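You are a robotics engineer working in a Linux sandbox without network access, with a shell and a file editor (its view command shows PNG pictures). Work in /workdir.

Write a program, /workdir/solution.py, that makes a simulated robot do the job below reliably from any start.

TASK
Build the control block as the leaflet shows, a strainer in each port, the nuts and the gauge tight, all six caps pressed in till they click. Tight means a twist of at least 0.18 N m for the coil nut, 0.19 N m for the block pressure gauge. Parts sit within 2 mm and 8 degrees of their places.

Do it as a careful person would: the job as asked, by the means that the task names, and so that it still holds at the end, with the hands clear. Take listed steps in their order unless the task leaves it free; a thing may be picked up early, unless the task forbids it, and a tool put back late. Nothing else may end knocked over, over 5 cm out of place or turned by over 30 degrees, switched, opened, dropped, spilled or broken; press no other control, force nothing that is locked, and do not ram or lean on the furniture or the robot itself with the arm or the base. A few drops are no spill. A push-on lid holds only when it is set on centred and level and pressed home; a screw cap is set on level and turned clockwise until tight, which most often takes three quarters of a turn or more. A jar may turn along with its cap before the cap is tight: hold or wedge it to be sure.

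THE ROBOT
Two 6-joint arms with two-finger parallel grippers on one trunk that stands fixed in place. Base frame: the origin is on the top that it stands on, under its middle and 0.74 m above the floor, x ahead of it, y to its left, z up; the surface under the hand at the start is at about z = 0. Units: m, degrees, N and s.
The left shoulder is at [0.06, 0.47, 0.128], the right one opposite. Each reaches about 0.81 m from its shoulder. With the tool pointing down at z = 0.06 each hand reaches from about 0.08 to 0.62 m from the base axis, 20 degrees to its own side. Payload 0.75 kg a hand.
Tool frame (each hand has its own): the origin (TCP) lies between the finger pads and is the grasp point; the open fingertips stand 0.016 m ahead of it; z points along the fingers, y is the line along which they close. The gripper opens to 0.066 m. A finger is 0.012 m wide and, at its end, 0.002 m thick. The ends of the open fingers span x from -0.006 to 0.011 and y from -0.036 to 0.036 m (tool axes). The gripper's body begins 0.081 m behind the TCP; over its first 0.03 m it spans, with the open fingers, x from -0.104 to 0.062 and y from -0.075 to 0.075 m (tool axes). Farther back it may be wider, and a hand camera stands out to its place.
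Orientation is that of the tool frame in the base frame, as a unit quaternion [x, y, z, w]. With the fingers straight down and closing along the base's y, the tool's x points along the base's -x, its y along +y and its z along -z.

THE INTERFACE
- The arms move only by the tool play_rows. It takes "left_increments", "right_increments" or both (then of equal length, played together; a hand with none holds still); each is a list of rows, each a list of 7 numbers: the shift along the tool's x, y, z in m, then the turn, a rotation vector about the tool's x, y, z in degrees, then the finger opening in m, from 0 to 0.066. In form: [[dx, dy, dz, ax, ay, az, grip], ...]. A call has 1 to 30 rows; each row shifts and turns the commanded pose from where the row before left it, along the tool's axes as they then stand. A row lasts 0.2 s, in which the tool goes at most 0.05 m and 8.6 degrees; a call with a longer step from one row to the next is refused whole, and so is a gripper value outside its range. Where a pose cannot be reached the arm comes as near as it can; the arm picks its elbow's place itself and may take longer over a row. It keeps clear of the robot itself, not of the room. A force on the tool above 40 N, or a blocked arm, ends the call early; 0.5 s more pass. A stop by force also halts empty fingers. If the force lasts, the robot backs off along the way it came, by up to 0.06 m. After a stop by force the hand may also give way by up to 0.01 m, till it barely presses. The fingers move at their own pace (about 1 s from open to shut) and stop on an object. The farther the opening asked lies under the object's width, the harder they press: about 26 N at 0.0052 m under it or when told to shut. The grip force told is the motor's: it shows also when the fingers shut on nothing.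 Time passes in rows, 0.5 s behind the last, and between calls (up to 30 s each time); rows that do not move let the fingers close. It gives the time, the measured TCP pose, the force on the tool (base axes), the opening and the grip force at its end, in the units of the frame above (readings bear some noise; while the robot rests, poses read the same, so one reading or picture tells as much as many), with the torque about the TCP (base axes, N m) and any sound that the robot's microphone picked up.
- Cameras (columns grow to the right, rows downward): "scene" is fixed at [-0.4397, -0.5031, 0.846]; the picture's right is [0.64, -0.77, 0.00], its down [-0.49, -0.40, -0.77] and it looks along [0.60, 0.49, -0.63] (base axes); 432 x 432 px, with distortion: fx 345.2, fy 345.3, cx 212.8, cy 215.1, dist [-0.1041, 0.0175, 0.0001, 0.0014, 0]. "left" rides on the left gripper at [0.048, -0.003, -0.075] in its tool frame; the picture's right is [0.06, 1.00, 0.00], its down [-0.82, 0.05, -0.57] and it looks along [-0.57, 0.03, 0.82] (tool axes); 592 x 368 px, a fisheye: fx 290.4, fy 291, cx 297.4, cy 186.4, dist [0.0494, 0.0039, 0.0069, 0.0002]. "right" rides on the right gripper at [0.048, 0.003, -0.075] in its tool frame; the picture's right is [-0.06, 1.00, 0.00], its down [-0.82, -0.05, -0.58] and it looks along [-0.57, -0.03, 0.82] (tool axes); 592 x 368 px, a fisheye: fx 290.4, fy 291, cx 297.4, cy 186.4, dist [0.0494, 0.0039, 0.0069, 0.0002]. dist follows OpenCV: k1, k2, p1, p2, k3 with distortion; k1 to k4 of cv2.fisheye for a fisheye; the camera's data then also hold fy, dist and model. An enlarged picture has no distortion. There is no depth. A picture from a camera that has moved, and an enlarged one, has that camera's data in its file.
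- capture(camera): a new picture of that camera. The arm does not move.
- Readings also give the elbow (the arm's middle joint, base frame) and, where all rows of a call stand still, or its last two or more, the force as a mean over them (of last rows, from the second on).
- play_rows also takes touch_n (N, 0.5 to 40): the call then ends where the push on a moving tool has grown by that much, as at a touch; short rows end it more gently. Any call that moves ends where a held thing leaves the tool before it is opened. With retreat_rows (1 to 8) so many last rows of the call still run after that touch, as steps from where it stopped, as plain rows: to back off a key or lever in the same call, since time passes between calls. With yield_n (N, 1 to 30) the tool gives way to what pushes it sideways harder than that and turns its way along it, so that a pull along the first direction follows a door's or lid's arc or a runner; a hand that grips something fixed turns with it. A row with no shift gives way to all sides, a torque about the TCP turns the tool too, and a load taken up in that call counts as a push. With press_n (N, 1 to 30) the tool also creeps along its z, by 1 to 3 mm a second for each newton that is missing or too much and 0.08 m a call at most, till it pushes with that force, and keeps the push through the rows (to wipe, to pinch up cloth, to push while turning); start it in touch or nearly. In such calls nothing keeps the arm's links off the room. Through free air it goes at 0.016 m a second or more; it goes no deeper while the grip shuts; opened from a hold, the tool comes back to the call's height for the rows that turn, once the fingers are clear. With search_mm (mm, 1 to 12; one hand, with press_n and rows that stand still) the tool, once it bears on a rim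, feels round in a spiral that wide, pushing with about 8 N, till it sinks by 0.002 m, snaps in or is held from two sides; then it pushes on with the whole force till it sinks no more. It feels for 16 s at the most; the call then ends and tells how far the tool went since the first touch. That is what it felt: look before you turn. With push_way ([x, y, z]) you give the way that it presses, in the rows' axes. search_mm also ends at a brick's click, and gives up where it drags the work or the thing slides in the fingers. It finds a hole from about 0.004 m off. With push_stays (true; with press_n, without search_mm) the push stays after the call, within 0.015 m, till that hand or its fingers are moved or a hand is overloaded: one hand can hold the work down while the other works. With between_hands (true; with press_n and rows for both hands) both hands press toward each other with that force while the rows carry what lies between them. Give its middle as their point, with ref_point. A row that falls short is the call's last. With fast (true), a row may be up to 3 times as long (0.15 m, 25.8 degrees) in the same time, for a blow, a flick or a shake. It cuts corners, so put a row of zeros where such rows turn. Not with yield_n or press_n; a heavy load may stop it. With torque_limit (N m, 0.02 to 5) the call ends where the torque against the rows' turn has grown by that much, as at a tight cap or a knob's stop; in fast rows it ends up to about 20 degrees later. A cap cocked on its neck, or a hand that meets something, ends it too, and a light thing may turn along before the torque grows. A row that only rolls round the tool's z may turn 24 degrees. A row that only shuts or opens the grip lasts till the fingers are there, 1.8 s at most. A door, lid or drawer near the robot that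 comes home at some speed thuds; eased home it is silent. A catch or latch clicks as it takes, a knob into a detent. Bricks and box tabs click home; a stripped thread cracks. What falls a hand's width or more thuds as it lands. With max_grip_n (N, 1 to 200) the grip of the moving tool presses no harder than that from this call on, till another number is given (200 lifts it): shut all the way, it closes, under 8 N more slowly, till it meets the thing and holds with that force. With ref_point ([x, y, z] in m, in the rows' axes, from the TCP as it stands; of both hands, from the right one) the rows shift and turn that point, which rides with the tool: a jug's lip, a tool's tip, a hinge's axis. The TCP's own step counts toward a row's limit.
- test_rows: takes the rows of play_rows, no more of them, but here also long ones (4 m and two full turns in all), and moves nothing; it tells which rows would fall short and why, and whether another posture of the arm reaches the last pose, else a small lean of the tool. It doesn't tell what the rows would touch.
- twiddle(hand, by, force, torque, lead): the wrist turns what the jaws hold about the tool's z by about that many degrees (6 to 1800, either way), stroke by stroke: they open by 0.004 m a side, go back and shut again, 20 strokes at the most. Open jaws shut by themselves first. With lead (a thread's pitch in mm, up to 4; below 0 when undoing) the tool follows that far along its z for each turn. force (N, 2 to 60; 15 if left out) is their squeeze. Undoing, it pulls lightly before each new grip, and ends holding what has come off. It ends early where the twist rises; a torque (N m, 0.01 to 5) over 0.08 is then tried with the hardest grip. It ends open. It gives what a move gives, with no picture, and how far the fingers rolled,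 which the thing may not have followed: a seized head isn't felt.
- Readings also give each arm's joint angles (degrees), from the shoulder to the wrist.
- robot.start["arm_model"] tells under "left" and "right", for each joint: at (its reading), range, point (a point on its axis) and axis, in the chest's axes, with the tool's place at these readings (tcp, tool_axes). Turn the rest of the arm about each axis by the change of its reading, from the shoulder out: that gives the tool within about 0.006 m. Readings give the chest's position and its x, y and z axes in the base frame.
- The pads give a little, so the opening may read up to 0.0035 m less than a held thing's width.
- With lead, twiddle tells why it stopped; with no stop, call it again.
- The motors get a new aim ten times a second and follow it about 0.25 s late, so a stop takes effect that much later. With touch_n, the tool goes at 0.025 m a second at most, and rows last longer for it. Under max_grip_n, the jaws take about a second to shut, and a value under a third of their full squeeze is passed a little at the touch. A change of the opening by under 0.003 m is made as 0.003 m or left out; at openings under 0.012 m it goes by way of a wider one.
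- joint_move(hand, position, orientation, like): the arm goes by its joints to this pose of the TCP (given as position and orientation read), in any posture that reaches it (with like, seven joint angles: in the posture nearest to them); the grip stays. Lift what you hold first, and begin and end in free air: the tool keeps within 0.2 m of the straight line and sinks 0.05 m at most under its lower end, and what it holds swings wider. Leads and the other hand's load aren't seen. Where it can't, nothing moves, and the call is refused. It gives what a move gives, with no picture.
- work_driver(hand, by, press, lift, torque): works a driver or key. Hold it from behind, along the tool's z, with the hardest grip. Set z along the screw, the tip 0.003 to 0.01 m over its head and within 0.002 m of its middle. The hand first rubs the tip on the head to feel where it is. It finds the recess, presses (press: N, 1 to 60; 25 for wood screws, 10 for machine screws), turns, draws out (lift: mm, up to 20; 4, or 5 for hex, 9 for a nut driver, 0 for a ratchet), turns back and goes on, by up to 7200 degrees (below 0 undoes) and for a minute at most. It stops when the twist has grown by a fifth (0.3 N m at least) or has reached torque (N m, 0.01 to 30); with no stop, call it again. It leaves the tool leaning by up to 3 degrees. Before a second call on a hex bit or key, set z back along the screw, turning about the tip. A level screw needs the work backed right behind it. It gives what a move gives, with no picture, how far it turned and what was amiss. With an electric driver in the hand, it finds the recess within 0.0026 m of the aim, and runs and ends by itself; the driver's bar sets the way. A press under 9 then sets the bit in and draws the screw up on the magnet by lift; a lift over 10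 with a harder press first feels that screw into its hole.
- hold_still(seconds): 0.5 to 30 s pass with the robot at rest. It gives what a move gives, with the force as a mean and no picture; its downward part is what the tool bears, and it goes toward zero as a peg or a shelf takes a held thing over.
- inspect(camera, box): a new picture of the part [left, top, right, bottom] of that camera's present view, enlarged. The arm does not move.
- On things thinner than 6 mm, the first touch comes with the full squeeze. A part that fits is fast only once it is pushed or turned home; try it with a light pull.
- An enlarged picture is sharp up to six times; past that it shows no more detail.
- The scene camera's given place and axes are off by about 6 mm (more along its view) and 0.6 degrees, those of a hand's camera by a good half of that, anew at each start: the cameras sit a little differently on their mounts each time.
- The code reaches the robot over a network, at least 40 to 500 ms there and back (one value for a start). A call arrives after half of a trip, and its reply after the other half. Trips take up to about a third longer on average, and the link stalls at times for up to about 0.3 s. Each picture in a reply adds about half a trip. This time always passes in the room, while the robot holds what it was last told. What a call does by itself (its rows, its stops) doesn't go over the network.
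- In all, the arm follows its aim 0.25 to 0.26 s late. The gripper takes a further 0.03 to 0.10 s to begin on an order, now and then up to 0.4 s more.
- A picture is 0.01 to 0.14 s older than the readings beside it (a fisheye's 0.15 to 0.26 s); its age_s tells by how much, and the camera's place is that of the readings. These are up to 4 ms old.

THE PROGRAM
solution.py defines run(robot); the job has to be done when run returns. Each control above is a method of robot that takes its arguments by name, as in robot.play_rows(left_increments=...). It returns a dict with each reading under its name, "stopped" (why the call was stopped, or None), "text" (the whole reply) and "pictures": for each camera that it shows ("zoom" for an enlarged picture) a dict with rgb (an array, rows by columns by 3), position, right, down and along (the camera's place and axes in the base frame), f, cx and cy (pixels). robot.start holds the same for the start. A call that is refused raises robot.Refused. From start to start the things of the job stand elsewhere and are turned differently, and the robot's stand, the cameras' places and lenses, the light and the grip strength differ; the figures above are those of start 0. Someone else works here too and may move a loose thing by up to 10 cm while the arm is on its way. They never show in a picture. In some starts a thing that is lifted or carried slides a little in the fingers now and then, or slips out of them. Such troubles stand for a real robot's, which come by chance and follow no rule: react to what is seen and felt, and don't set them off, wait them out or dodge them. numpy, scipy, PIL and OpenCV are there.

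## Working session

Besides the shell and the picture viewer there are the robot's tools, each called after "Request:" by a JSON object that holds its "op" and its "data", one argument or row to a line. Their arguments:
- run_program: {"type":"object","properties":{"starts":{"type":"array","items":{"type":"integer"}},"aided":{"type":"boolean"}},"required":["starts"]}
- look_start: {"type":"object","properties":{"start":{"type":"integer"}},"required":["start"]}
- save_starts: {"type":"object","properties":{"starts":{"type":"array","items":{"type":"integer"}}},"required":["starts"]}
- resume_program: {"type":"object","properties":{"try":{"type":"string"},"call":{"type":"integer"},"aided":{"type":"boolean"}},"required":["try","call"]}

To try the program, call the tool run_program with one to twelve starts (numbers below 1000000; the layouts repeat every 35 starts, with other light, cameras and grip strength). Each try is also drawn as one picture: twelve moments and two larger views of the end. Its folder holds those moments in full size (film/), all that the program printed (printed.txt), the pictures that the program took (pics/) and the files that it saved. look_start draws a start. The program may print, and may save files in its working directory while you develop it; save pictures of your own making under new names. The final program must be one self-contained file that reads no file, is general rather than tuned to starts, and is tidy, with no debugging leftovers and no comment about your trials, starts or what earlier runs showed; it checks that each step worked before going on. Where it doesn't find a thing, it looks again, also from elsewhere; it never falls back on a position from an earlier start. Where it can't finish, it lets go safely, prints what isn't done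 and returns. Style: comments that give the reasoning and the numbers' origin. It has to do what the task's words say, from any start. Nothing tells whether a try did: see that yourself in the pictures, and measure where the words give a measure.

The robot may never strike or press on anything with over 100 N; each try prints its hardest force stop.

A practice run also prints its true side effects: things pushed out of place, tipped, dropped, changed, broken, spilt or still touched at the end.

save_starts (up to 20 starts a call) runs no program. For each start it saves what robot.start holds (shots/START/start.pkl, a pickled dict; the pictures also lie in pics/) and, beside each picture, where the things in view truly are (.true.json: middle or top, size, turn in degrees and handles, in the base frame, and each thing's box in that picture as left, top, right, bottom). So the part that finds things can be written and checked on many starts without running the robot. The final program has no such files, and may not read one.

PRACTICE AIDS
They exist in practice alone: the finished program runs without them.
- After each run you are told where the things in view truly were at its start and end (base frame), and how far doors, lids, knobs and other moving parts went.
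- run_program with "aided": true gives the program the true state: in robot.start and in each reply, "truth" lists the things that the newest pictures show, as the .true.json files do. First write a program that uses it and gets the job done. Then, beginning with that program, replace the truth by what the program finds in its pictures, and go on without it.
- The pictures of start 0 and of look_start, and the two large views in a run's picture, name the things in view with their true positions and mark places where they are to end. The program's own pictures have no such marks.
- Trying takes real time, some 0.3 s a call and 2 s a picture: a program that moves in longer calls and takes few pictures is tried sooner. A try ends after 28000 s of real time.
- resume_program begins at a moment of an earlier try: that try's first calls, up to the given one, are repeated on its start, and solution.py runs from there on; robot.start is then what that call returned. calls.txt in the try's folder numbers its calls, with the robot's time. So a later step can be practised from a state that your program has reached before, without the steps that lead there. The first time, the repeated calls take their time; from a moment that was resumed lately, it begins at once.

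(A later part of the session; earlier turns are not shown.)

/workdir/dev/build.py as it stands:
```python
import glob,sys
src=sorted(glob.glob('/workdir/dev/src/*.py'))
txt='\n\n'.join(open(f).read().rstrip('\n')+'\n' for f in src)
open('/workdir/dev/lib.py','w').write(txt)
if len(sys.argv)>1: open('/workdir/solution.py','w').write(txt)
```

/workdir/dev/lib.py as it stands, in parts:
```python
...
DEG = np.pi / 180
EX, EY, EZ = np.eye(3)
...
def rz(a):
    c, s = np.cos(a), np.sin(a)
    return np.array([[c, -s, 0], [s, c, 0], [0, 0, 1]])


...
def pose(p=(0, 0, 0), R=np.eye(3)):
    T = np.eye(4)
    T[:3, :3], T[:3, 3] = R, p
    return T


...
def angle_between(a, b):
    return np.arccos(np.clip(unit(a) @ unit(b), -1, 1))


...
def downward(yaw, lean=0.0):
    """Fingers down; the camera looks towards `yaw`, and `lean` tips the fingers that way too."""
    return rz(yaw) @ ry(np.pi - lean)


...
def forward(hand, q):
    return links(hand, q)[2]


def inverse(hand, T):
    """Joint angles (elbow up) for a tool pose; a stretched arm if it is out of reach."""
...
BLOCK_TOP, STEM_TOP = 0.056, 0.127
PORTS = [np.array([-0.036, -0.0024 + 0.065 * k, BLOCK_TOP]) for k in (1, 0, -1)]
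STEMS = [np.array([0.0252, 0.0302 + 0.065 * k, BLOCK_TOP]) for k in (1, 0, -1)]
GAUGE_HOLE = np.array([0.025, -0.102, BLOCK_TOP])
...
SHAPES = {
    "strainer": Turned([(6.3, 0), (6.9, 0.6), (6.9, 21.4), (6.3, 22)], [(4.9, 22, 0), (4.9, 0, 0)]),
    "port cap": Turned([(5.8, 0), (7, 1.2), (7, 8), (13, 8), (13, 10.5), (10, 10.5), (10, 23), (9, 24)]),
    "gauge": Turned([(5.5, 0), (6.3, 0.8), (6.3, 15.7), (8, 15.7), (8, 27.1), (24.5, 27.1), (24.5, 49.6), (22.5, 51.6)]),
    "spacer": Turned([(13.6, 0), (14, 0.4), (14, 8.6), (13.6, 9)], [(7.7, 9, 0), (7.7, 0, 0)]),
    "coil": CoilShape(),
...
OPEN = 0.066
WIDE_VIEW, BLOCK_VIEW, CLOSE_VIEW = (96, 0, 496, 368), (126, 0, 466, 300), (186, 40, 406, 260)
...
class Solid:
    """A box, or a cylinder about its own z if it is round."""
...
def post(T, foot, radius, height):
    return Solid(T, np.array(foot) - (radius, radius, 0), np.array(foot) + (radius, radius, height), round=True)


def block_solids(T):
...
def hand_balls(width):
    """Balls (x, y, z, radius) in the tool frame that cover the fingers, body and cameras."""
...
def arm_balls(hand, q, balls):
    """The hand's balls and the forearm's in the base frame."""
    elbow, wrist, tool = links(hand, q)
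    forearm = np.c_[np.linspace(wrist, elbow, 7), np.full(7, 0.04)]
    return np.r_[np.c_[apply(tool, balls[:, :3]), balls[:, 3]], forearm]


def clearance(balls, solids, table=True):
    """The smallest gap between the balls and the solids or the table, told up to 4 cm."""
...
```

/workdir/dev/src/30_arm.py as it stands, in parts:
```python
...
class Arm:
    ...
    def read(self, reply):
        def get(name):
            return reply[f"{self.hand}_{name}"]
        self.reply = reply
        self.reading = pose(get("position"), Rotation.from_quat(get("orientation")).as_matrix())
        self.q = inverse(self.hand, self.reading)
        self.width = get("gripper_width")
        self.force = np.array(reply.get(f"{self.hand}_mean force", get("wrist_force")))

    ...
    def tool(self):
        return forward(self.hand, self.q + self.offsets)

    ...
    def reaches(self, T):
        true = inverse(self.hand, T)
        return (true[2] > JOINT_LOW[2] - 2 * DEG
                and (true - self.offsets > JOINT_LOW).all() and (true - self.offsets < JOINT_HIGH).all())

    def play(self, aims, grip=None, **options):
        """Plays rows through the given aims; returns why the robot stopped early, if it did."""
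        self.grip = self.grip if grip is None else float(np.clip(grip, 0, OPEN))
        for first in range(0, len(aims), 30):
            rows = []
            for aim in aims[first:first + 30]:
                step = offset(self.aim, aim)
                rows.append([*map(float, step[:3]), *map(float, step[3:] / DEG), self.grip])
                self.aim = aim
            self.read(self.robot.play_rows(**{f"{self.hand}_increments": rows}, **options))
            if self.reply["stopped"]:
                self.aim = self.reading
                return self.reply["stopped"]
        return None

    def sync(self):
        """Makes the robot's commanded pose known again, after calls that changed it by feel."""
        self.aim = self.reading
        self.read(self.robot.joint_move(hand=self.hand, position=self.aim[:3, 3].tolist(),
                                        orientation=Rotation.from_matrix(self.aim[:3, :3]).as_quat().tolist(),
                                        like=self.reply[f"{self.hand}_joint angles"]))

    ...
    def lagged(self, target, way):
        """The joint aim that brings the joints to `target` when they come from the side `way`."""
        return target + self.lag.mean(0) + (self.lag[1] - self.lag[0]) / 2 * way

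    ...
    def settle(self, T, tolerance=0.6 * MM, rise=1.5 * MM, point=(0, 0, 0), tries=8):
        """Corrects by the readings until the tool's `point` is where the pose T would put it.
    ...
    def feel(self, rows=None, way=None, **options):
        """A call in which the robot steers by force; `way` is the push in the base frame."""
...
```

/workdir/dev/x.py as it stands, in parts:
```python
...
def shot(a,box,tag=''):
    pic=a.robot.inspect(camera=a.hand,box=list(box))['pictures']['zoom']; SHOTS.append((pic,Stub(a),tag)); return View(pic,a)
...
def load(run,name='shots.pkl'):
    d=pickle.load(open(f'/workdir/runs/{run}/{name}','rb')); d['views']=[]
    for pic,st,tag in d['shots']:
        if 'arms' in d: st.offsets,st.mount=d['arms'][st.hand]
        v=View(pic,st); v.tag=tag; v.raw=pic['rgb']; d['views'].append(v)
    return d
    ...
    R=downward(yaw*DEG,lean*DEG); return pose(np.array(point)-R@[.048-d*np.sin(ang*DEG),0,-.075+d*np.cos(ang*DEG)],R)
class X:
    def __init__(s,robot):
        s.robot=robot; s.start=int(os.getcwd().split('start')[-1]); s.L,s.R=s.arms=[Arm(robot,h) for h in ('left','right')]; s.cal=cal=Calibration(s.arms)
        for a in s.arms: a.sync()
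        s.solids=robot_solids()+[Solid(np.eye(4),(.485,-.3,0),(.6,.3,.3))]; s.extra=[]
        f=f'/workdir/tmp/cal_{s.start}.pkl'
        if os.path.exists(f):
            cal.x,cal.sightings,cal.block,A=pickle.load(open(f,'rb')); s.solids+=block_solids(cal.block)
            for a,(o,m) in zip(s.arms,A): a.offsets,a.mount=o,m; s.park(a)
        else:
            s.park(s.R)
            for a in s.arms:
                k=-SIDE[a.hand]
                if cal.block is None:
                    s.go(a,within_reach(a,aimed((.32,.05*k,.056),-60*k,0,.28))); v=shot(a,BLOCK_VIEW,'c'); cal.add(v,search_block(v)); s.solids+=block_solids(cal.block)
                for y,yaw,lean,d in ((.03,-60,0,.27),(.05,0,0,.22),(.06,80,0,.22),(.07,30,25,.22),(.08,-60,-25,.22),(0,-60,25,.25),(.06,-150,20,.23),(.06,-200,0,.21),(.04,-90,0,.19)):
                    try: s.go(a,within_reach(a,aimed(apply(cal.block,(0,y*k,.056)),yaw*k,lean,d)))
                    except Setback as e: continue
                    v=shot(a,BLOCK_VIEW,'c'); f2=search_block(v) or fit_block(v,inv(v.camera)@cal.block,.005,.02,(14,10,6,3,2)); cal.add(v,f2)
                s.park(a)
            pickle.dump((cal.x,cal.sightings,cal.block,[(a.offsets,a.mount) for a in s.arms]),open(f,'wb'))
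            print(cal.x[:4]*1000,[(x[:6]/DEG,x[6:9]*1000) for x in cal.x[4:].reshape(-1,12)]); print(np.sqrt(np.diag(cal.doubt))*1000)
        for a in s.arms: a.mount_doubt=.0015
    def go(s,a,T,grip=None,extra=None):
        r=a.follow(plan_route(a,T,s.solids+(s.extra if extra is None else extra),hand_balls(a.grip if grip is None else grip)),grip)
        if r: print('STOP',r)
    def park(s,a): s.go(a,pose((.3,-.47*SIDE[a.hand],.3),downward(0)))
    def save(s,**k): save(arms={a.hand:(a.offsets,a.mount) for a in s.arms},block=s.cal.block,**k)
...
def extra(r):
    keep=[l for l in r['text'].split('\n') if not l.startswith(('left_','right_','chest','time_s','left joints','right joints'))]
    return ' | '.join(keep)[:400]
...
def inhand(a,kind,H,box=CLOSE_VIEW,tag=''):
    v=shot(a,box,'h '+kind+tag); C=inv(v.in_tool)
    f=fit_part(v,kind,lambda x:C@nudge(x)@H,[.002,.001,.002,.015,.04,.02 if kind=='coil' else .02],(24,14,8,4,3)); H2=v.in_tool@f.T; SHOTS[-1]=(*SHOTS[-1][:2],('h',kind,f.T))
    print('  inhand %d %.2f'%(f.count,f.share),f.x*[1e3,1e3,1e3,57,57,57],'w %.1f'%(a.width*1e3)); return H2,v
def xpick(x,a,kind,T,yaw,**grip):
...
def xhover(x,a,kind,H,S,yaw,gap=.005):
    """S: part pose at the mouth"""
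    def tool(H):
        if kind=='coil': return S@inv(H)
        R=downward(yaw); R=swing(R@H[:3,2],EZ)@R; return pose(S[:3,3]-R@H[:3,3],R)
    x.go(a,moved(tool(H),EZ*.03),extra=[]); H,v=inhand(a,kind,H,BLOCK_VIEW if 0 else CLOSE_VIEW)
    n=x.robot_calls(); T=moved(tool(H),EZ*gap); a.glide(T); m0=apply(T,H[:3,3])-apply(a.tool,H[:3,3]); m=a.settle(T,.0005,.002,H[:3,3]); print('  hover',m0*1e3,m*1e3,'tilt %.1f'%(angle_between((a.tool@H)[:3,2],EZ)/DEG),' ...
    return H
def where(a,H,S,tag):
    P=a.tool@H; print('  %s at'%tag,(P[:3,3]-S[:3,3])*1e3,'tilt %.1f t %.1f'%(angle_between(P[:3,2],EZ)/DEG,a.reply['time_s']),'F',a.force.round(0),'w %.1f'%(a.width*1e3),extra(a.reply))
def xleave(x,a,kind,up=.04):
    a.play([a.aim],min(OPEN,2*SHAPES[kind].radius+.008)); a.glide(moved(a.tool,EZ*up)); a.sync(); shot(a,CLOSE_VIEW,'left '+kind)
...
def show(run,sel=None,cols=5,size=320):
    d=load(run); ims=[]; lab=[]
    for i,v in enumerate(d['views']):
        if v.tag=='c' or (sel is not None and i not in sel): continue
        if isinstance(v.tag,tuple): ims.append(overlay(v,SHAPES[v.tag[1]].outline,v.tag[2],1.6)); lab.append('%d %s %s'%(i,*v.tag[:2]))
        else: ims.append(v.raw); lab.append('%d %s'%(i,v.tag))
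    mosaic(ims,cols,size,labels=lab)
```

```bash
cd /workdir; head -9 runs/013_start2/printed.txt | cut -c1-330; python3 -c "
import sys; sys.path.insert(0,'dev')
from x import *
show('013_start2',cols=5,size=300)"
```

```text
strainer seen 128 0.88 [-1.64 -0.07  0.03 -0.  ]
  down [0.12 0.27 1.24] [-0.21  0.03 -1.04] [-0.21  0.03 -1.04] calls 3
  shut w 12.3 F 32.4 
  inhand 54 0.73 [ 0.74 -0.17 -0.94 -0.01 -1.08  0.  ] w 12.3
  inhand 49 0.68 [ 0.08 -0.19 -0.29 -0.11  0.05 -0.01] w 12.3
  hover [0.15 0.28 0.39] [0.15 0.28 0.39] tilt 0.1 calls 1
  search at [ -0.3    1.26 -13.44] tilt 0.2 t 29.5 F [ 0. -0.  9.] w 12.3 the left tool went since the first touch: [-0.0009, 0.0016, -0.0154] | stopped in row 2 (left hand): it sank and bears again, or is held from two sides; the commanded pose is now the measured one
  inhand 38 0.54 [-0.33  0.02 -0.23  0.1   0.35  0.  ] w 12.3
spacer seen 122 0.95 [-0.81 -0.6  -1.05  0.  ]
```

View /workdir/tmp/a.png

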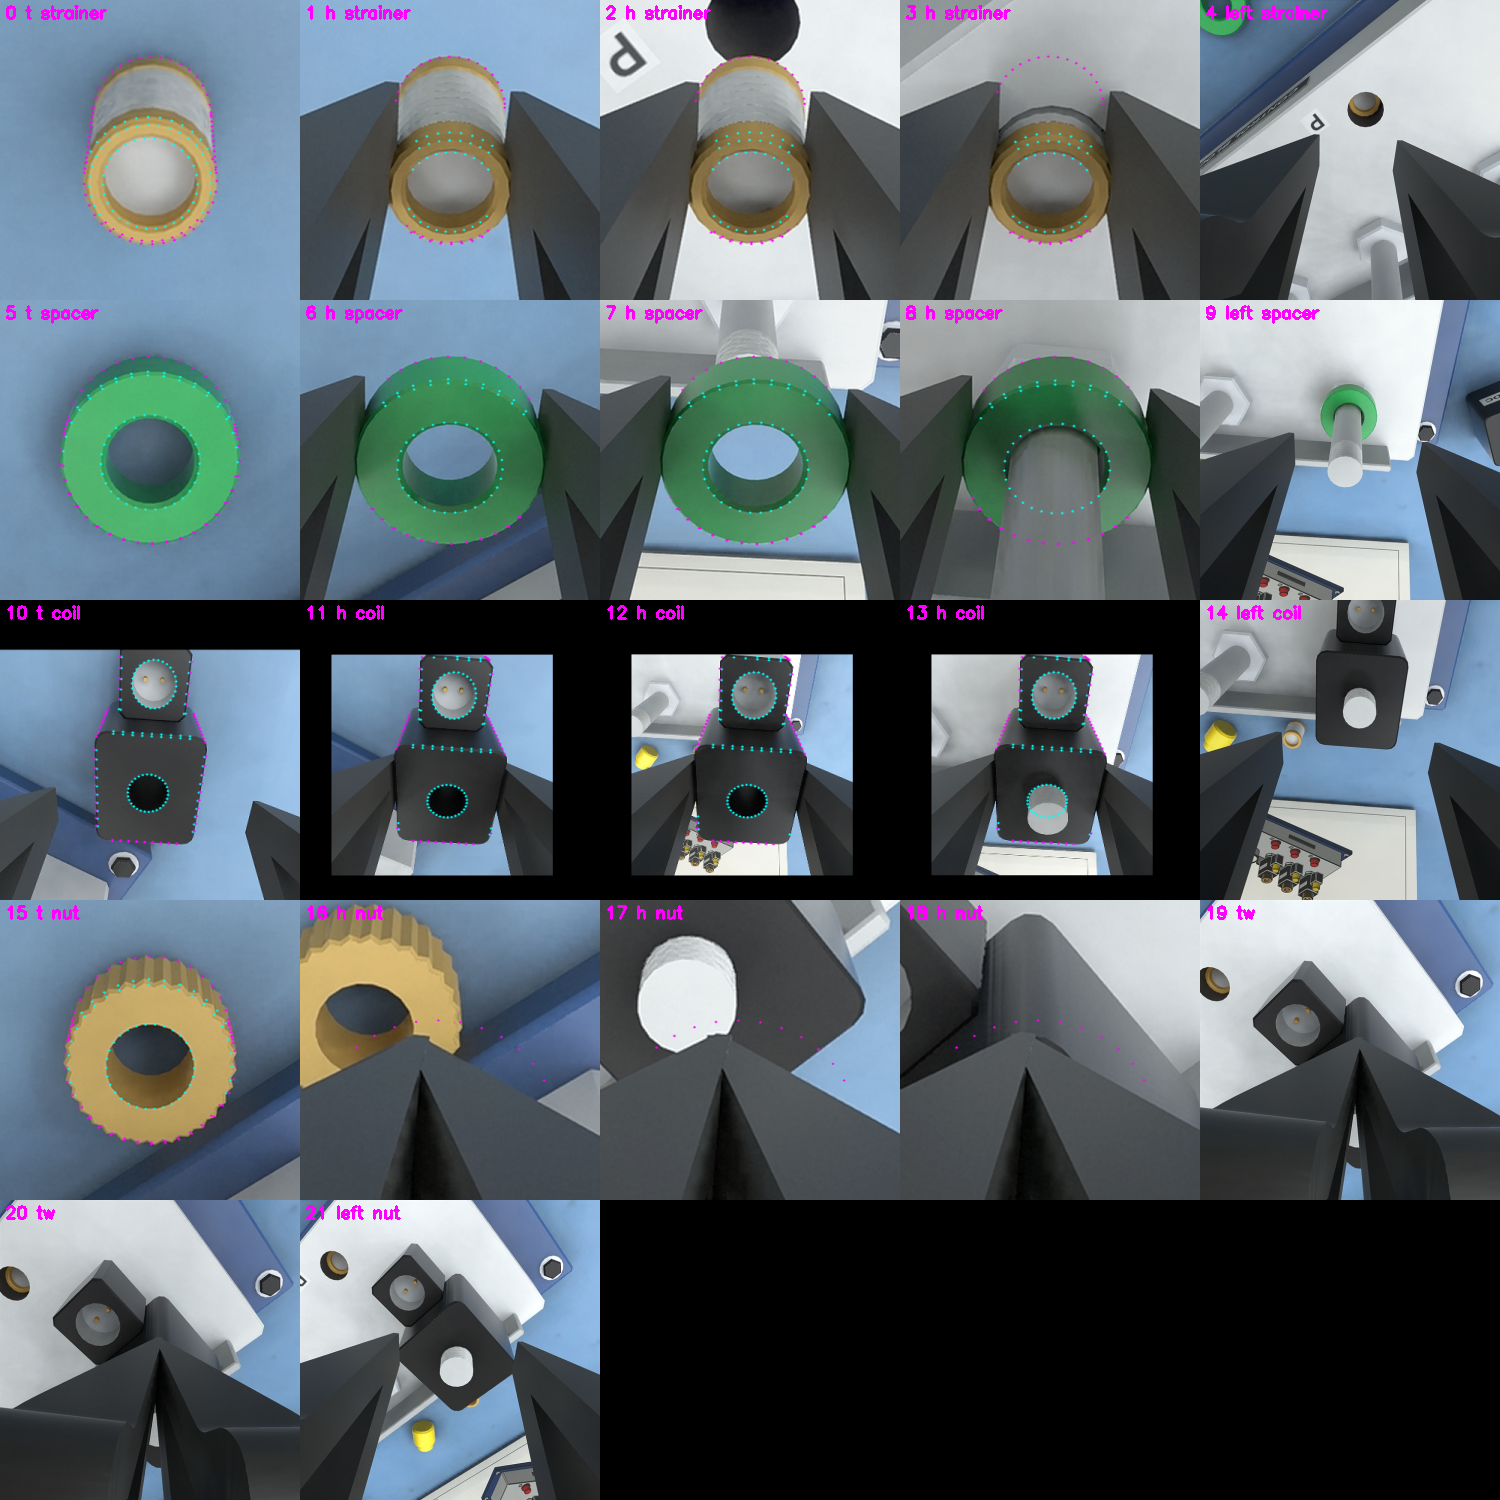

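```bash
cd /workdir
grep -n inspect runs/013_start2/calls.txt | sed -n 14,17p; python3 - <<'E'
import sys; sys.path.insert(0,'dev')
from x import *
xx,si,B,A=pickle.load(open('tmp/cal_2.pkl','rb'))
S=block_solids(B)+[Solid(B@pose(STEMS[0]+EZ*.018),SHAPES['coil'].low,SHAPES['coil'].high)]
for dz in (0,.006):
    b=arm_balls('left',inverse('left',pose((.2363,.190,.02+dz),downward(-40*DEG))),hand_balls(.044))
    print(dz,[round(clearance(b,[s],False)*1000,1) for s in S])
E
```

```text
64:64 123.3 s inspect
68:68 128.4 s inspect
70:70 131.6 s inspect
83:83 148.7 s inspect
0 [np.float64(-4.2), np.float64(-4.4), 40.0, 40.0, np.float64(-0.1), 40.0, 40.0, np.float64(12.0), 40.0, np.float64(18.1), 40.0, 40.0, 40.0, np.float64(-6.6)]
0.006 [np.float64(-3.3), np.float64(-2.7), 40.0, 40.0, np.float64(2.3), 40.0, 40.0, np.float64(13.0), 40.0, np.float64(18.9), 40.0, 40.0, 40.0, np.float64(-0.6)]
```

```bash
cd /workdir; cat >> dev/x.py <<'E'
def free_yaw(x,a,p,w,extra=[],pref=None):
    best=[]
    for yaw in np.arange(-180,180,15)*DEG:
        T=pose(p,downward(yaw))
        if a.reaches(T):
            q=inverse(a.hand,T); c=clearance(arm_balls(a.hand,q,hand_balls(w)),x.solids+extra,False); best.append((min(c,.012)-abs(q[5])*.001,yaw,c))
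    b=max(best); print('  yaw %.0f clear %.1f'%(b[1]/DEG,b[2]*1e3)); return b[1]
E
cat > solution.py <<'E'
import sys; sys.path.insert(0,'/workdir/dev')
from x import *
@guarded
def run(x):
    L,R=x.arms; B=x.cal.block
    x.solids+=[Solid(B@pose(STEMS[0]+EZ*.018),SHAPES['coil'].low,SHAPES['coil'].high)]
    a=L; S=B@pose((*STEMS[0][:2],STEM_TOP))
    H=xpick(x,a,'nut',pose((.264,.305,0)),free_yaw(x,a,(.264,.305,.019),.045,[post(np.eye(4),(.252,.368,0),.04,.044)])); H=xhover(x,a,'nut',H,S,-45*DEG)
    a.feel(way=-EZ,press_n=8,search_mm=3); where(a,H,S,'search'); inhand(a,'nut',H)
    for i in range(3):
        a.read(x.robot.twiddle(hand='left',by=720,force=15,torque=.25,lead=1.5)); a.aim=a.reading; a.grip=min(OPEN,a.width); where(a,H,S,'twiddle'); shot(a,CLOSE_VIEW,'tw')
    xleave(x,a,'nut'); x.park(a)
    a=R; gauge=[post(np.eye(4),(.2,-.19,0),.03,.055)]; x.extra=gauge
    H=xpick(x,a,'port cap',pose((.111,-.242,0)),free_yaw(x,a,(.111,-.242,.029),.045,gauge)); S=B@pose(PORTS[2]); H=xhover(x,a,'port cap',H,S,60*DEG)
    a.feel(way=-EZ,press_n=8,search_mm=3); where(a,H,S,'search'); inhand(a,'port cap',H)
    for F in (16,28): a.feel(way=-EZ,press_n=F,rows=[[0,0,0,0,0,0,0]]*12); where(a,H,S,'press')
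    inhand(a,'port cap',H); xleave(x,a,'port cap'); x.extra=[]
    H=xpick(x,a,'gauge',pose((.202,-.191,0)),60*DEG); S=B@pose(GAUGE_HOLE); H=xhover(x,a,'gauge',H,S,60*DEG)
    a.feel(way=-EZ,press_n=8,search_mm=3); where(a,H,S,'search'); inhand(a,'gauge',H)
    for i in range(3):
        a.read(x.robot.twiddle(hand='right',by=720,force=15,torque=.25,lead=1.5)); a.aim=a.reading; a.grip=min(OPEN,a.width); where(a,H,S,'twiddle'); shot(a,CLOSE_VIEW,'tw')
    xleave(x,a,'gauge'); x.park(a)
E
```

```text
(no output)
```

Request:
{"op": "resume_program", "data": {
  "try": "013_start2",
  "call": 68,
  "aided": true
}}

```text
start 2: the program ran to its end; ended at 587 s after 93 calls; force stops 0; side effects: none; picture: runs/014_start2/film.png
truly, at the start (base frame, m): coil spacer middle [0.081, 0.049, 0.005], turned 117.0 degrees; valve coil middle [0.352, 0.28, 0.022], turned -152.0 degrees; port strainer middle [0.413, 0.119, 0.011], turned -99.0 degrees; coil spacer middle [0.216, 0.096, 0.005], turned 148.0 degrees; valve coil middle [0.252, 0.368, 0.022], turned 60.0 degrees; port strainer middle [0.138, 0.073, 0.011], turned 159.0 degrees; coil spacer middle [0.27, 0.535, 0.005], turned 59.0 degrees; valve coil middle [0.433, 0.523, 0.022], turned 19.0 degrees; port strainer middle [0.447, -0.064, 0.011], turned -7.0 degrees; coil nut middle [0.238, 0.189, 0.007], turned -116.0 degrees; terminal cap middle [0.422, 0.059, 0.01], turned -38.0 degrees; block port cap middle [0.401, -0.089, 0.012], turned -136.0 degrees; coil nut middle [0.264, 0.305, 0.007], turned 172.0 degrees; terminal cap middle [0.225, -0.119, 0.01], turned 1.0 degrees; block port cap middle [0.113, -0.241, 0.012], turned -104.0 degrees; coil nut middle [0.127, 0.279, 0.007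], turned 157.0 degrees
truly, at the end (base frame, m): coil spacer middle [0.081, 0.049, 0.005], turned 117.0 degrees; valve coil middle [0.333, 0.166, 0.096], turned -96.0 degrees; port strainer middle [0.413, 0.119, 0.011], turned -99.0 degrees; coil spacer middle [0.345, 0.165, 0.07], turned -171.0 degrees; valve coil middle [0.252, 0.368, 0.022], turned 60.0 degrees; coil spacer middle [0.27, 0.535, 0.005], turned 59.0 degrees; valve coil middle [0.433, 0.523, 0.022], turned 19.0 degrees; port strainer middle [0.447, -0.064, 0.011], turned -7.0 degrees; coil nut middle [0.238, 0.189, 0.007], turned -116.0 degrees; terminal cap middle [0.422, 0.059, 0.01], turned -38.0 degrees; block port cap middle [0.401, -0.089, 0.012], turned -136.0 degrees; coil nut middle [0.345, 0.165, 0.13], turned 4.0 degrees; terminal cap middle [0.225, -0.119, 0.01], turned 1.0 degrees; block port cap middle [0.284, 0.002, 0.061], turned -117.0 degrees; coil nut middle [0.127, 0.279, 0.007], turned 157.0 degrees; terminal cap middle [0.212, 0.025, 0.01], turned 97.0 degrees
9 -0.26  1.34] tilt 0.0 calls 8
  search at [ 0.14 -0.02 -3.81] tilt 1.5 t 179.8 F [-0.  1. 11.] w 25.5 the left tool went since the first touch: [0.0, 0.0, -0.0006]
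  inhand 72 0.83 [-0.36  0.29 -0.55 -0.02  1.05  0.  ] w 25.5
  twiddle at [  3.95  -6.47 -13.55] tilt 0.6 t 239.6 F [ 1. -1. -3.] w 31.8 fingers rolled: 151.0 | strokes: 3 | stopped: the grip shut on nothing
  twiddle at [  6.73  -7.8  -13.42] tilt 0.6 t 242.0 F [ 4. -4. -4.] w 29.0 fingers rolled: 0.0 | strokes: 0 | stopped: the jaws are shut, and hold nothing
  twiddle at [ 10.41  -6.53 -13.35] tilt 2.1 t 305.5 F [ 1. -0.  2.] w 66.1 fingers rolled: 2.0 | strokes: 2
  yaw 75 clear 29.9
port cap seen 118 0.90 [-0.37 -0.01 -0.74  0.  ]
  down [-0.05  0.1   0.01] [-0.45 -0.84 -1.71] [-0.34 -0.64  0.86] calls 3
  shut w 18.5 F 33.2 
  inhand 46 0.71 [-0.38  0.15 -1.32 -0.12 -0.24  0.  ] w 18.5
  inhand 48 0.76 [-0.45  0.33  0.18 -0.06  0.2   0.  ] w 18.5
  hover [0.89 1.48 3.32] [-0.33 -0.37 -0.07] tilt 0.0 calls 3
  search at [ 0.08  0.51 -7.27] tilt 3.3 t 349.3 F [ 1.  3. 10.] w 18.5 the right tool went since the first touch: [-0.0021, -0.0043, -0.0074] | heard: snap | stopped in row 2 (right hand): it sank and bears again, or is held from two sides; the commanded pose is now the measured one
  inhand 48 0.74 [-0.26 -0.3  -0.03 -0.01  0.96  0.  ] w 18.5
  press at [ 0.21  0.88 -7.39] tilt 4.1 t 352.8 F [-1. -1. 16.] w 18.5 
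  press at [ 0.28  1.05 -7.4 ] tilt 4.7 t 355.8 F [-3. -6. 30.] w 18.5 
  inhand 49 0.74 [-1.23 -0.18  0.5   0.11  4.14 -0.01] w 18.5
gauge seen 96 0.83 [ 0.39  0.04 -0.54 -0.  ]
  down [-0.15  0.55  0.09] [-0.47 -2.02 -2.02] [ 0.53 -0.21 -0.44] calls 4
  shut w 47.3 F 32.5 
  inhand 72 0.86 [-1.1   1.6  -1.51  0.85 -0.8   0.  ] w 47.3
  inhand 45 0.52 [ 0.32 -0.38  0.09  0.33 -0.34  0.02] w 47.3
  hover [0.78 1.66 3.98] [-0.63 -1.7  -1.96] tilt 0.1 calls 9
  search at [ 2.6   5.72 -1.51] tilt 2.8 t 406.2 F [ 0.  0. 10.] w 47.3 the right tool went since the first touch: [-0.0004, 0.0002, -0.0016]
  inhand 31 0.37 [ 0.04 -0.12 -1.43 -0.36  0.97 -0.  ] w 47.3
  twiddle at [ -2.59  -0.26 -15.86] tilt 4.6 t 467.6 F [2. 5. 3.] w 65.8 fingers rolled: 163.0 | strokes: 5
  twiddle at [ -2.62  -1.28 -22.68] tilt 5.3 t 522.1 F [3. 3. 4.] w 47.6 fingers rolled: 3.0 | strokes: 3 | stopped: the arm has no room for the strokes
  twiddle at [ -3.24   0.29 -31.61] tilt 6.4 t 576.7 F [1. 1. 2.] w 44.8 fingers rolled: 3.0 | strokes: 3 | stopped: the arm has no room for the strokes
real 416
```

```bash
cd /workdir; head -8 runs/014_start2/printed.txt | cut -c1-250; python3 -c "
import sys; sys.path.insert(0,'dev')
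from x import *
show('014_start2',cols=6,size=270)"; grep -n -i "twiddle" runs/014_start2/calls.txt
```

```text
  yaw -75 clear 11.2
nut seen 117 0.87 [ 0.9  -1.43  1.5  -0.  ]
  down [-0.11 -0.56  0.67] [ 0.4   0.17 -1.16] [ 0.4   0.17 -1.16] calls 5
  shut w 25.5 F 32.8 
  inhand 70 0.80 [ 0.13 -0.81  0.26 -0.07 -0.19 -0.  ] w 25.5
  inhand 68 0.79 [ 0.76  0.   -0.25 -0.12  0.07  0.  ] w 25.5
  hover [-0.94 -1.18  2.56] [ 0.39 -0.26  1.34] tilt 0.0 calls 8
  search at [ 0.14 -0.02 -3.81] tilt 1.5 t 179.8 F [-0.  1. 11.] w 25.5 the left tool went since the first touch: [0.0, 0.0, -0.0006]
95:95 239.6 s twiddle
97:97 242.0 s twiddle
99:99 305.5 s twiddle
151:151 467.6 s twiddle
153:153 522.1 s twiddle
155:155 576.7 s twiddle
```

View /workdir/tmp/a.png

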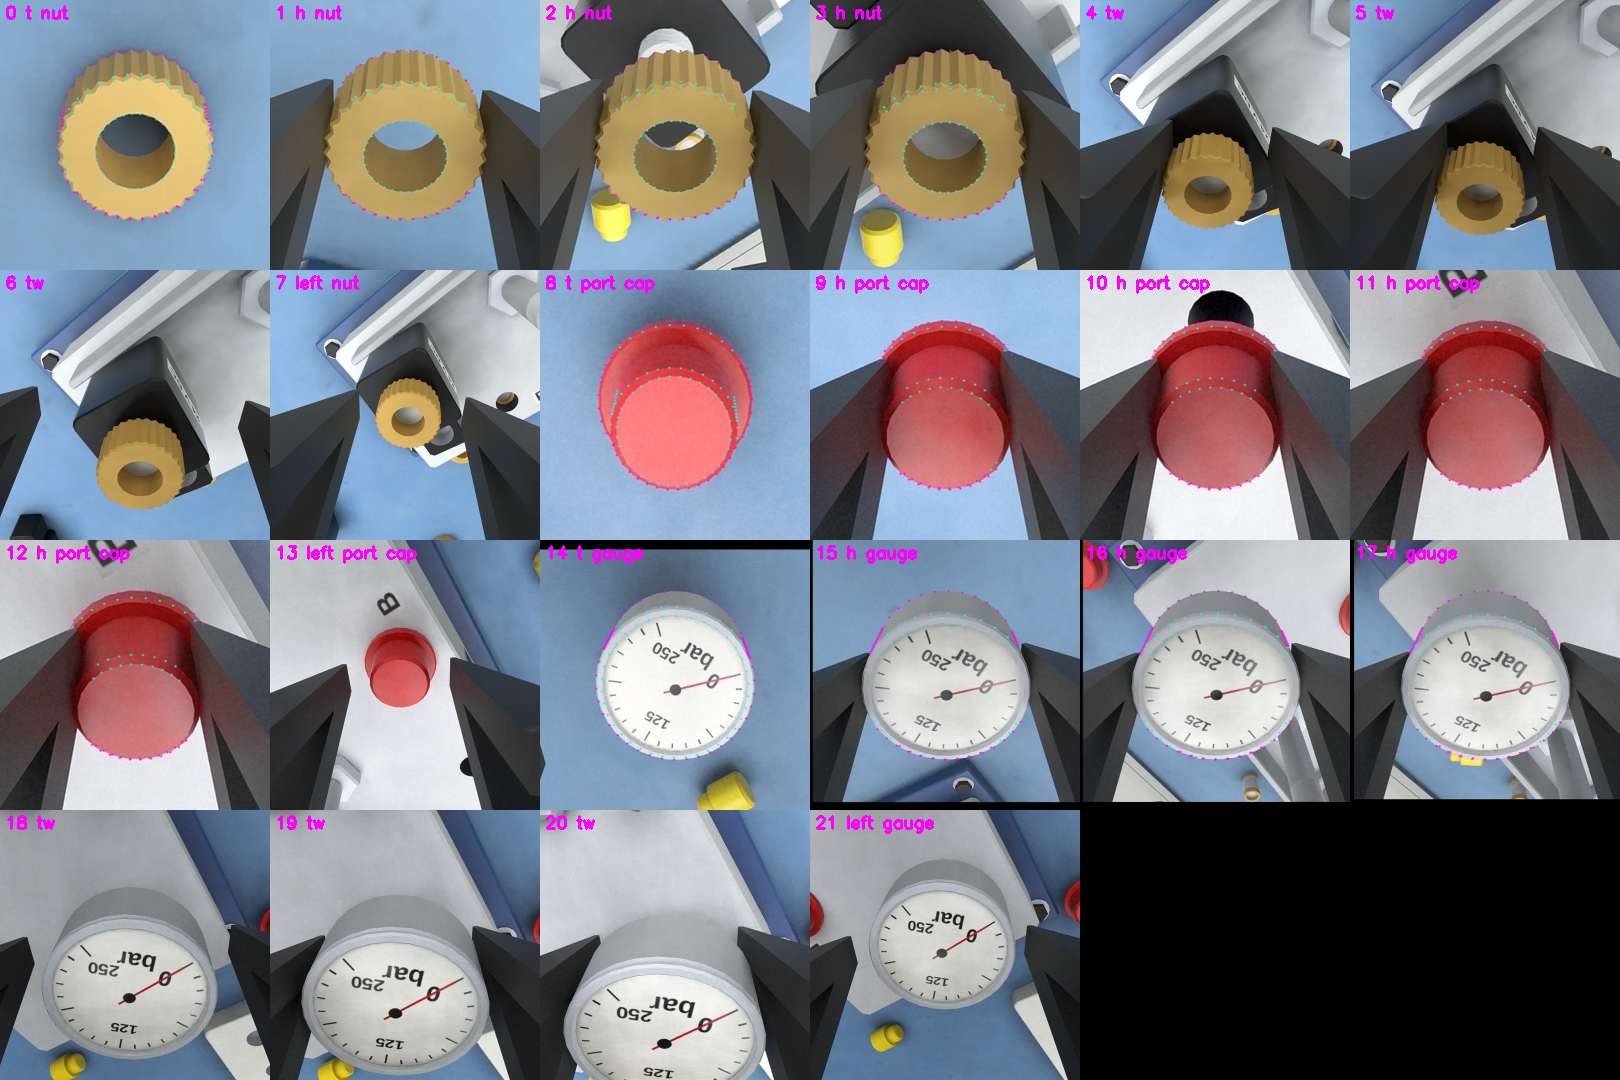

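```bash
cd /workdir
python3 - <<'E'
s=open('dev/x.py').read()
s=s.replace("        for a in s.arms: a.sync()\n","        for a in s.arms:\n            if not KEEP: a.sync()\n").replace("a.offsets,a.mount=o,m; s.park(a)","a.offsets,a.mount=o,m; KEEP or s.park(a)").replace("class X:","KEEP=[]\nclass X:")
open('dev/x.py','w').write(s)
s=open('dev/src/30_arm.py').read()
s=s.replace('''        self.aim = self.reading
        self.read(self.robot.joint_move''','''        self.aim = forward(self.hand, self.lagged(self.q, 0))
        self.read(self.robot.joint_move''')
s=s.replace('''        self.force = np.array(''','''        self.torque = np.array(get("wrist_torque"))
        self.force = np.array(''')
open('dev/src/30_arm.py','w').write(s)
E
python3 dev/build.py
cat > solution.py <<'E'
import sys; sys.path.insert(0,'/workdir/dev')
from x import *
KEEP.append(1)
@guarded
def run(x):
    L,R=x.arms; B=x.cal.block; a=L; S=B@pose((*STEMS[0][:2],STEM_TOP)); a.grip=0
    H=pose((0,0,.019),downward(0)); H,_=inhand(a,'nut',H); where(a,H,S,'start'); a.sync(); where(a,H,S,'sync')
    z=a.tool[2,3]; lead=.0015
    def at(z,roll):
        q=inverse(a.hand,pose((*S[:2,3],z),downward(-50*DEG))); q[5]=roll; return q-a.offsets*[1,1,1,1,1,0]
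    def st(tag): print(tag,'roll %.0f/%.0f'%(a.q[5]/DEG,inverse(a.hand,a.aim)[5]/DEG),((a.tool[:3,3]-S[:3,3]-EZ*.019)*1e3).round(1),'tilt %.1f'%(angle_between(a.tool[:3,2],-EZ)/DEG),'F',a.force.round(0),'Tz %.2f w %.1f t %.0f'%(a.torque[2],a.width*1e3,a.reply['time_s']),extra(a.reply)[:110])
    def roll(to,z0,z1,step,way,**k):
        r0=inverse(a.hand,a.aim)[5]; n=int(np.ceil(abs(to-r0)/step)); return a.play([forward(a.hand,a.lagged(at(z0+(z1-z0)*i/n,r0+(to-r0)*i/n),way)) for i in range(1,n+1)],**k)
    for stroke in range(6):
        stop=None
        while a.q[5]<150*DEG and not stop:
            d=min(110*DEG,165*DEG-a.q[5]); z1=z-lead*d/2/np.pi
            stop=roll(a.q[5]+d,z-.001,z1-.001,8*DEG,np.array([0,1,0,0,0,0]),torque_limit=.25); z=z1; st('turn')
        if stop:
            for lim in (.1,.2):
                stop=roll(a.q[5]+20*DEG,z,z,2*DEG,0,torque_limit=lim); st('again')
        a.play([a.aim],.036); shot(a,CLOSE_VIEW,'open'); st('open')
        if stop: break
        roll(-165*DEG,z,z,8*DEG,0); m=a.settle(forward(a.hand,at(z,-165*DEG)+a.offsets),.0007,.001); st('back'); a.play([a.aim],0); st('shut')
    xleave(x,a,'nut')
E
```

```text
(no output)
```

Request:
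{"op": "resume_program", "data": {
  "try": "014_start2",
  "call": 94,
  "aided": true
}}

```text
start 2: the program ran to its end; ended at 341 s after 69 calls; force stops 0; side effects: none; picture: runs/015_start2/film.png
truly, at the start (base frame, m): coil spacer middle [0.081, 0.049, 0.005], turned 117.0 degrees; valve coil middle [0.352, 0.28, 0.022], turned -152.0 degrees; port strainer middle [0.413, 0.119, 0.011], turned -99.0 degrees; coil spacer middle [0.216, 0.096, 0.005], turned 148.0 degrees; valve coil middle [0.252, 0.368, 0.022], turned 60.0 degrees; port strainer middle [0.138, 0.073, 0.011], turned 159.0 degrees; coil spacer middle [0.27, 0.535, 0.005], turned 59.0 degrees; valve coil middle [0.433, 0.523, 0.022], turned 19.0 degrees; port strainer middle [0.447, -0.064, 0.011], turned -7.0 degrees; coil nut middle [0.238, 0.189, 0.007], turned -116.0 degrees; terminal cap middle [0.422, 0.059, 0.01], turned -38.0 degrees; block port cap middle [0.401, -0.089, 0.012], turned -136.0 degrees; coil nut middle [0.264, 0.305, 0.007], turned 172.0 degrees; terminal cap middle [0.225, -0.119, 0.01], turned 1.0 degrees; block port cap middle [0.113, -0.241, 0.012], turned -104.0 degrees; coil nut middle [0.127, 0.279, 0.007], turned 157.0 degrees
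truly, at the end (base frame, m): coil spacer middle [0.081, 0.049, 0.005], turned 117.0 degrees; valve coil middle [0.334, 0.165, 0.096], turned -90.0 degrees; port strainer middle [0.413, 0.119, 0.011], turned -99.0 degrees; valve coil middle [0.252, 0.368, 0.022], turned 60.0 degrees; port strainer middle [0.284, 0.132, 0.036], turned 154.0 degrees; coil spacer middle [0.27, 0.535, 0.005], turned 59.0 degrees; valve coil middle [0.433, 0.523, 0.022], turned 19.0 degrees; port strainer middle [0.447, -0.064, 0.011], turned -7.0 degrees; coil nut middle [0.238, 0.189, 0.007], turned -116.0 degrees; terminal cap middle [0.422, 0.059, 0.01], turned -38.0 degrees; block port cap middle [0.401, -0.089, 0.012], turned -136.0 degrees; coil nut middle [0.345, 0.165, 0.126], turned -169.0 degrees; terminal cap middle [0.225, -0.119, 0.01], turned 1.0 degrees; block port cap middle [0.113, -0.241, 0.012], turned -104.0 degrees; coil nut middle [0.127, 0.279, 0.007], turned 157.0 degrees; terminal cap middle [0.212, 0.025, 0.01], turned 97.0 degrees
 roll -56/-55 [ 2.1 -0.1 -4.6] tilt 0.2 F [1. 0. 4.] Tz 0.16 w 25.9 t 207 
turn roll 54/54 [ 0.9 -1.2 -4.8] tilt 0.1 F [-1.  1.  2.] Tz 0.13 w 25.9 t 211 
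turn roll 163/164 [ 0.1  0.  -5.4] tilt 0.5 F [ 3. -2.  7.] Tz 0.15 w 25.9 t 214 
open roll 163/164 [ 0.7 -0.1 -5.2] tilt 0.3 F [ 1. -2.  4.] Tz 0.11 w 36.0 t 216 
back roll -164/-165 [-0.2 -0.1 -5.2] tilt 0.2 F [ 4. -4. -0.] Tz -0.13 w 36.0 t 226 
shut roll -165/-165 [ 0.5  0.3 -5. ] tilt 0.3 F [ 2. -2. -0.] Tz -0.08 w 25.5 t 227 
turn roll -56/-55 [ 1.8  0.  -5.3] tilt 0.1 F [ 3. -4.  4.] Tz 0.17 w 25.5 t 231 
turn roll 54/54 [ 0.9 -1.  -5.9] tilt 0.1 F [ 3. -2.  3.] Tz 0.12 w 25.5 t 235 
turn roll 163/164 [ 0.3  0.  -5.9] tilt 0.5 F [ 2. -3.  4.] Tz 0.19 w 25.5 t 238 
open roll 163/164 [ 0.6  0.  -6. ] tilt 0.3 F [ 0. -1.  3.] Tz 0.13 w 35.3 t 239 
back roll -164/-165 [-0.2  0.3 -6. ] tilt 0.5 F [ 6. -5.  0.] Tz -0.14 w 35.3 t 249 
shut roll -165/-165 [ 0.4  0.8 -5.9] tilt 0.4 F [ 2. -2. -0.] Tz -0.12 w 25.5 t 250 
turn roll -56/-55 [ 2.2 -0.1 -6.3] tilt 0.1 F [ 4. -2.  2.] Tz 0.17 w 25.5 t 254 
turn roll 53/54 [ 0.8 -1.5 -6.5] tilt 0.1 F [ 2. -3.  2.] Tz 0.15 w 25.5 t 258 
turn roll 163/163 [-0.   0.3 -6.8] tilt 0.6 F [ 2. -2.  5.] Tz 0.12 w 25.5 t 261 
open roll 163/163 [ 0.3  0.2 -6.9] tilt 0.4 F [ 0. -1.  2.] Tz 0.10 w 35.3 t 262 
back roll -165/-165 [-0.  -0.1 -8.3] tilt 0.6 F [ 1. -0.  4.] Tz -0.08 w 35.3 t 279 
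shut roll -165/-165 [ 0.5  0.6 -8.6] tilt 0.6 F [ 2. -1.  4.] Tz -0.08 w 25.5 t 280 
turn roll -55/-55 [ 2.1 -0.2 -8.9] tilt 0.3 F [-0.  0. -3.] Tz 0.15 w 25.5 t 285 
turn roll 54/55 [ 1.1 -1.  -9. ] tilt 0.2 F [-1.  0. -2.] Tz 0.11 w 25.5 t 288 
turn roll 164/164 [ 0.4  0.1 -9.2] tilt 0.5 F [ 3. -4.  2.] Tz 0.15 w 25.5 t 292 
open roll 164/164 [-0.5  1.  -9.4] tilt 0.8 F [ 1. -1.  1.] Tz 0.02 w 35.7 t 293 
back roll -165/-165 [ 1.4  1.1 -9.8] tilt 0.7 F [ 7. -9.  0.] Tz 0.11 w 35.7 t 312 
shut roll -165/-165 [  0.3   0.7 -10.1] tilt 0.8 F [ 5. -7. -0.] Tz 0.09 w 25.5 t 313 
turn roll -56/-55 [  2.1   0.  -10.2] tilt 0.3 F [ 1. -2.  0.] Tz 0.19 w 25.5 t 316 
turn roll 53/54 [  0.8  -1.4 -10.4] tilt 0.2 F [ 0. -0.  0.] Tz 0.12 w 25.5 t 320 
turn roll 163/163 [  0.1   0.2 -10.9] tilt 0.7 F [ 3. -3.  3.] Tz 0.15 w 25.5 t 323 
open roll 163/163 [ -0.6   1.1 -11. ] tilt 1.0 F [ 0. -1.  1.] Tz 0.12 w 35.7 t 324 
back roll -165/-165 [  0.2  -0.7 -10.9] tilt 0.9 F [-8.  8. -1.] Tz -0.09 w 35.7 t 336 
shut roll -165/-165 [  1.   -0.5 -10.6] tilt 0.8 F [-6.  7. -1.] Tz 0.05 w 25.5 t 337 
real 157
```

```bash
cd /workdir; tail -7 runs/015_start2/calls.txt; cat > solution.py <<'E'
import sys; sys.path.insert(0,'/workdir/dev')
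from x import *
KEEP.append(1)
@guarded
def run(x):
    L,R=x.arms; B=x.cal.block; a=L; S=B@pose((*STEMS[0][:2],STEM_TOP)); a.grip=0; a.sync()
    def st(tag): print(tag,'%.0f/%.0f'%(a.q[5]/DEG,inverse(a.hand,a.aim)[5]/DEG),((a.tool[:3,3]-S[:3,3]-EZ*.019)*1e3).round(1),'Tz %.2f w %.1f'%(a.torque[2],a.width*1e3),extra(a.reply)[:130])
    def roll(by,step,**k):
        n=int(np.ceil(abs(by)/step)); rows=[[0,0,0,0,0,by/n,a.grip]]*n
        a.read(x.robot.play_rows(left_increments=rows,**k)); a.aim=a.reading if a.reply['stopped'] else a.aim@pose(R=rz(by*DEG)); return a.reply['stopped']
    for stroke in range(3):
        stop=roll(165-a.q[5]/DEG,15,torque_limit=.1); st('turn')
        if stop: break
        a.play([a.aim],.036); roll(-165-a.q[5]/DEG,22); st('back'); a.play([a.aim],0)
    a.sync(); a.play([a.aim],.036); roll(-100-a.q[5]/DEG,22); a.play([a.aim],0); st('regrip')
    out=[]
    for i in range(22):
        roll(2 if i<12 else 5,5); out.append('%.1f:%.2f%s'%(a.q[5]/DEG,a.torque[2],extra(a.reply)[:40]))
    print(' '.join(out)); st('end')
    xleave(x,a,'nut')
E
```

```text
157 334.4 s play_rows
158 335.5 s play_rows
159 336.6 s play_rows
160 337.7 s play_rows
161 340.0 s play_rows
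162 340.9 s joint_move
163 341.3 s inspect
```

Request:
{"op": "resume_program", "data": {
  "try": "015_start2",
  "call": 159,
  "aided": true
}}

```text
start 2: the program ran to its end; ended at 379 s after 36 calls; force stops 0; side effects: none; picture: runs/016_start2/film.png
truly, at the start (base frame, m): coil spacer middle [0.081, 0.049, 0.005], turned 117.0 degrees; valve coil middle [0.352, 0.28, 0.022], turned -152.0 degrees; port strainer middle [0.413, 0.119, 0.011], turned -99.0 degrees; coil spacer middle [0.216, 0.096, 0.005], turned 148.0 degrees; valve coil middle [0.252, 0.368, 0.022], turned 60.0 degrees; port strainer middle [0.138, 0.073, 0.011], turned 159.0 degrees; coil spacer middle [0.27, 0.535, 0.005], turned 59.0 degrees; valve coil middle [0.433, 0.523, 0.022], turned 19.0 degrees; port strainer middle [0.447, -0.064, 0.011], turned -7.0 degrees; coil nut middle [0.238, 0.189, 0.007], turned -116.0 degrees; terminal cap middle [0.422, 0.059, 0.01], turned -38.0 degrees; block port cap middle [0.401, -0.089, 0.012], turned -136.0 degrees; coil nut middle [0.264, 0.305, 0.007], turned 172.0 degrees; terminal cap middle [0.225, -0.119, 0.01], turned 1.0 degrees; block port cap middle [0.113, -0.241, 0.012], turned -104.0 degrees; coil nut middle [0.127, 0.279, 0.007], turned 157.0 degrees
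truly, at the end (base frame, m): coil spacer middle [0.081, 0.049, 0.005], turned 117.0 degrees; valve coil middle [0.334, 0.165, 0.096], turned -90.0 degrees; port strainer middle [0.413, 0.119, 0.011], turned -99.0 degrees; valve coil middle [0.252, 0.368, 0.022], turned 60.0 degrees; port strainer middle [0.284, 0.132, 0.036], turned 154.0 degrees; coil spacer middle [0.27, 0.535, 0.005], turned 59.0 degrees; valve coil middle [0.433, 0.523, 0.022], turned 19.0 degrees; port strainer middle [0.447, -0.064, 0.011], turned -7.0 degrees; coil nut middle [0.238, 0.189, 0.007], turned -116.0 degrees; terminal cap middle [0.422, 0.059, 0.01], turned -38.0 degrees; block port cap middle [0.401, -0.089, 0.012], turned -136.0 degrees; coil nut middle [0.345, 0.165, 0.125], turned -149.0 degrees; terminal cap middle [0.225, -0.119, 0.01], turned 1.0 degrees; block port cap middle [0.113, -0.241, 0.012], turned -104.0 degrees; coil nut middle [0.127, 0.279, 0.007], turned 157.0 degrees; terminal cap middle [0.212, 0.025, 0.01], turned 97.0 degrees
turn 164/165 [  1.2  -0.3 -11.4] Tz 0.32 w 25.5 
back -164/-165 [  0.9  -0.6 -11.7] Tz -0.07 w 35.3 
turn -157/-157 [  1.2  -1.  -11.8] Tz -0.48 w 25.5 stopped in row 3 (left hand): the torque grew by the amount asked; the commanded pose is now the measured one
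regrip -100/-100 [  0.9  -0.9 -11.9] Tz 0.02 w 25.5 
-98.7:0.44 -96.6:0.34 -94.9:0.34 -92.3:0.29 -90.6:0.38 -89.0:0.40 -86.9:0.47 -85.1:0.50 -83.1:0.51 -81.1:0.50 -78.9:0.41 -76.3:0.17 -71.5:0.29 -66.9:0.44 -61.5:0.33 -56.4:0.34 -51.4:0.27 -46.9:0.51 -41.4:0.27 -36.4:0.43 -31.4:0.26 -26.6:0.39
end -27/-26 [-12.3   3.9 -12.1] Tz 0.39 w 17.8 
real 68
```

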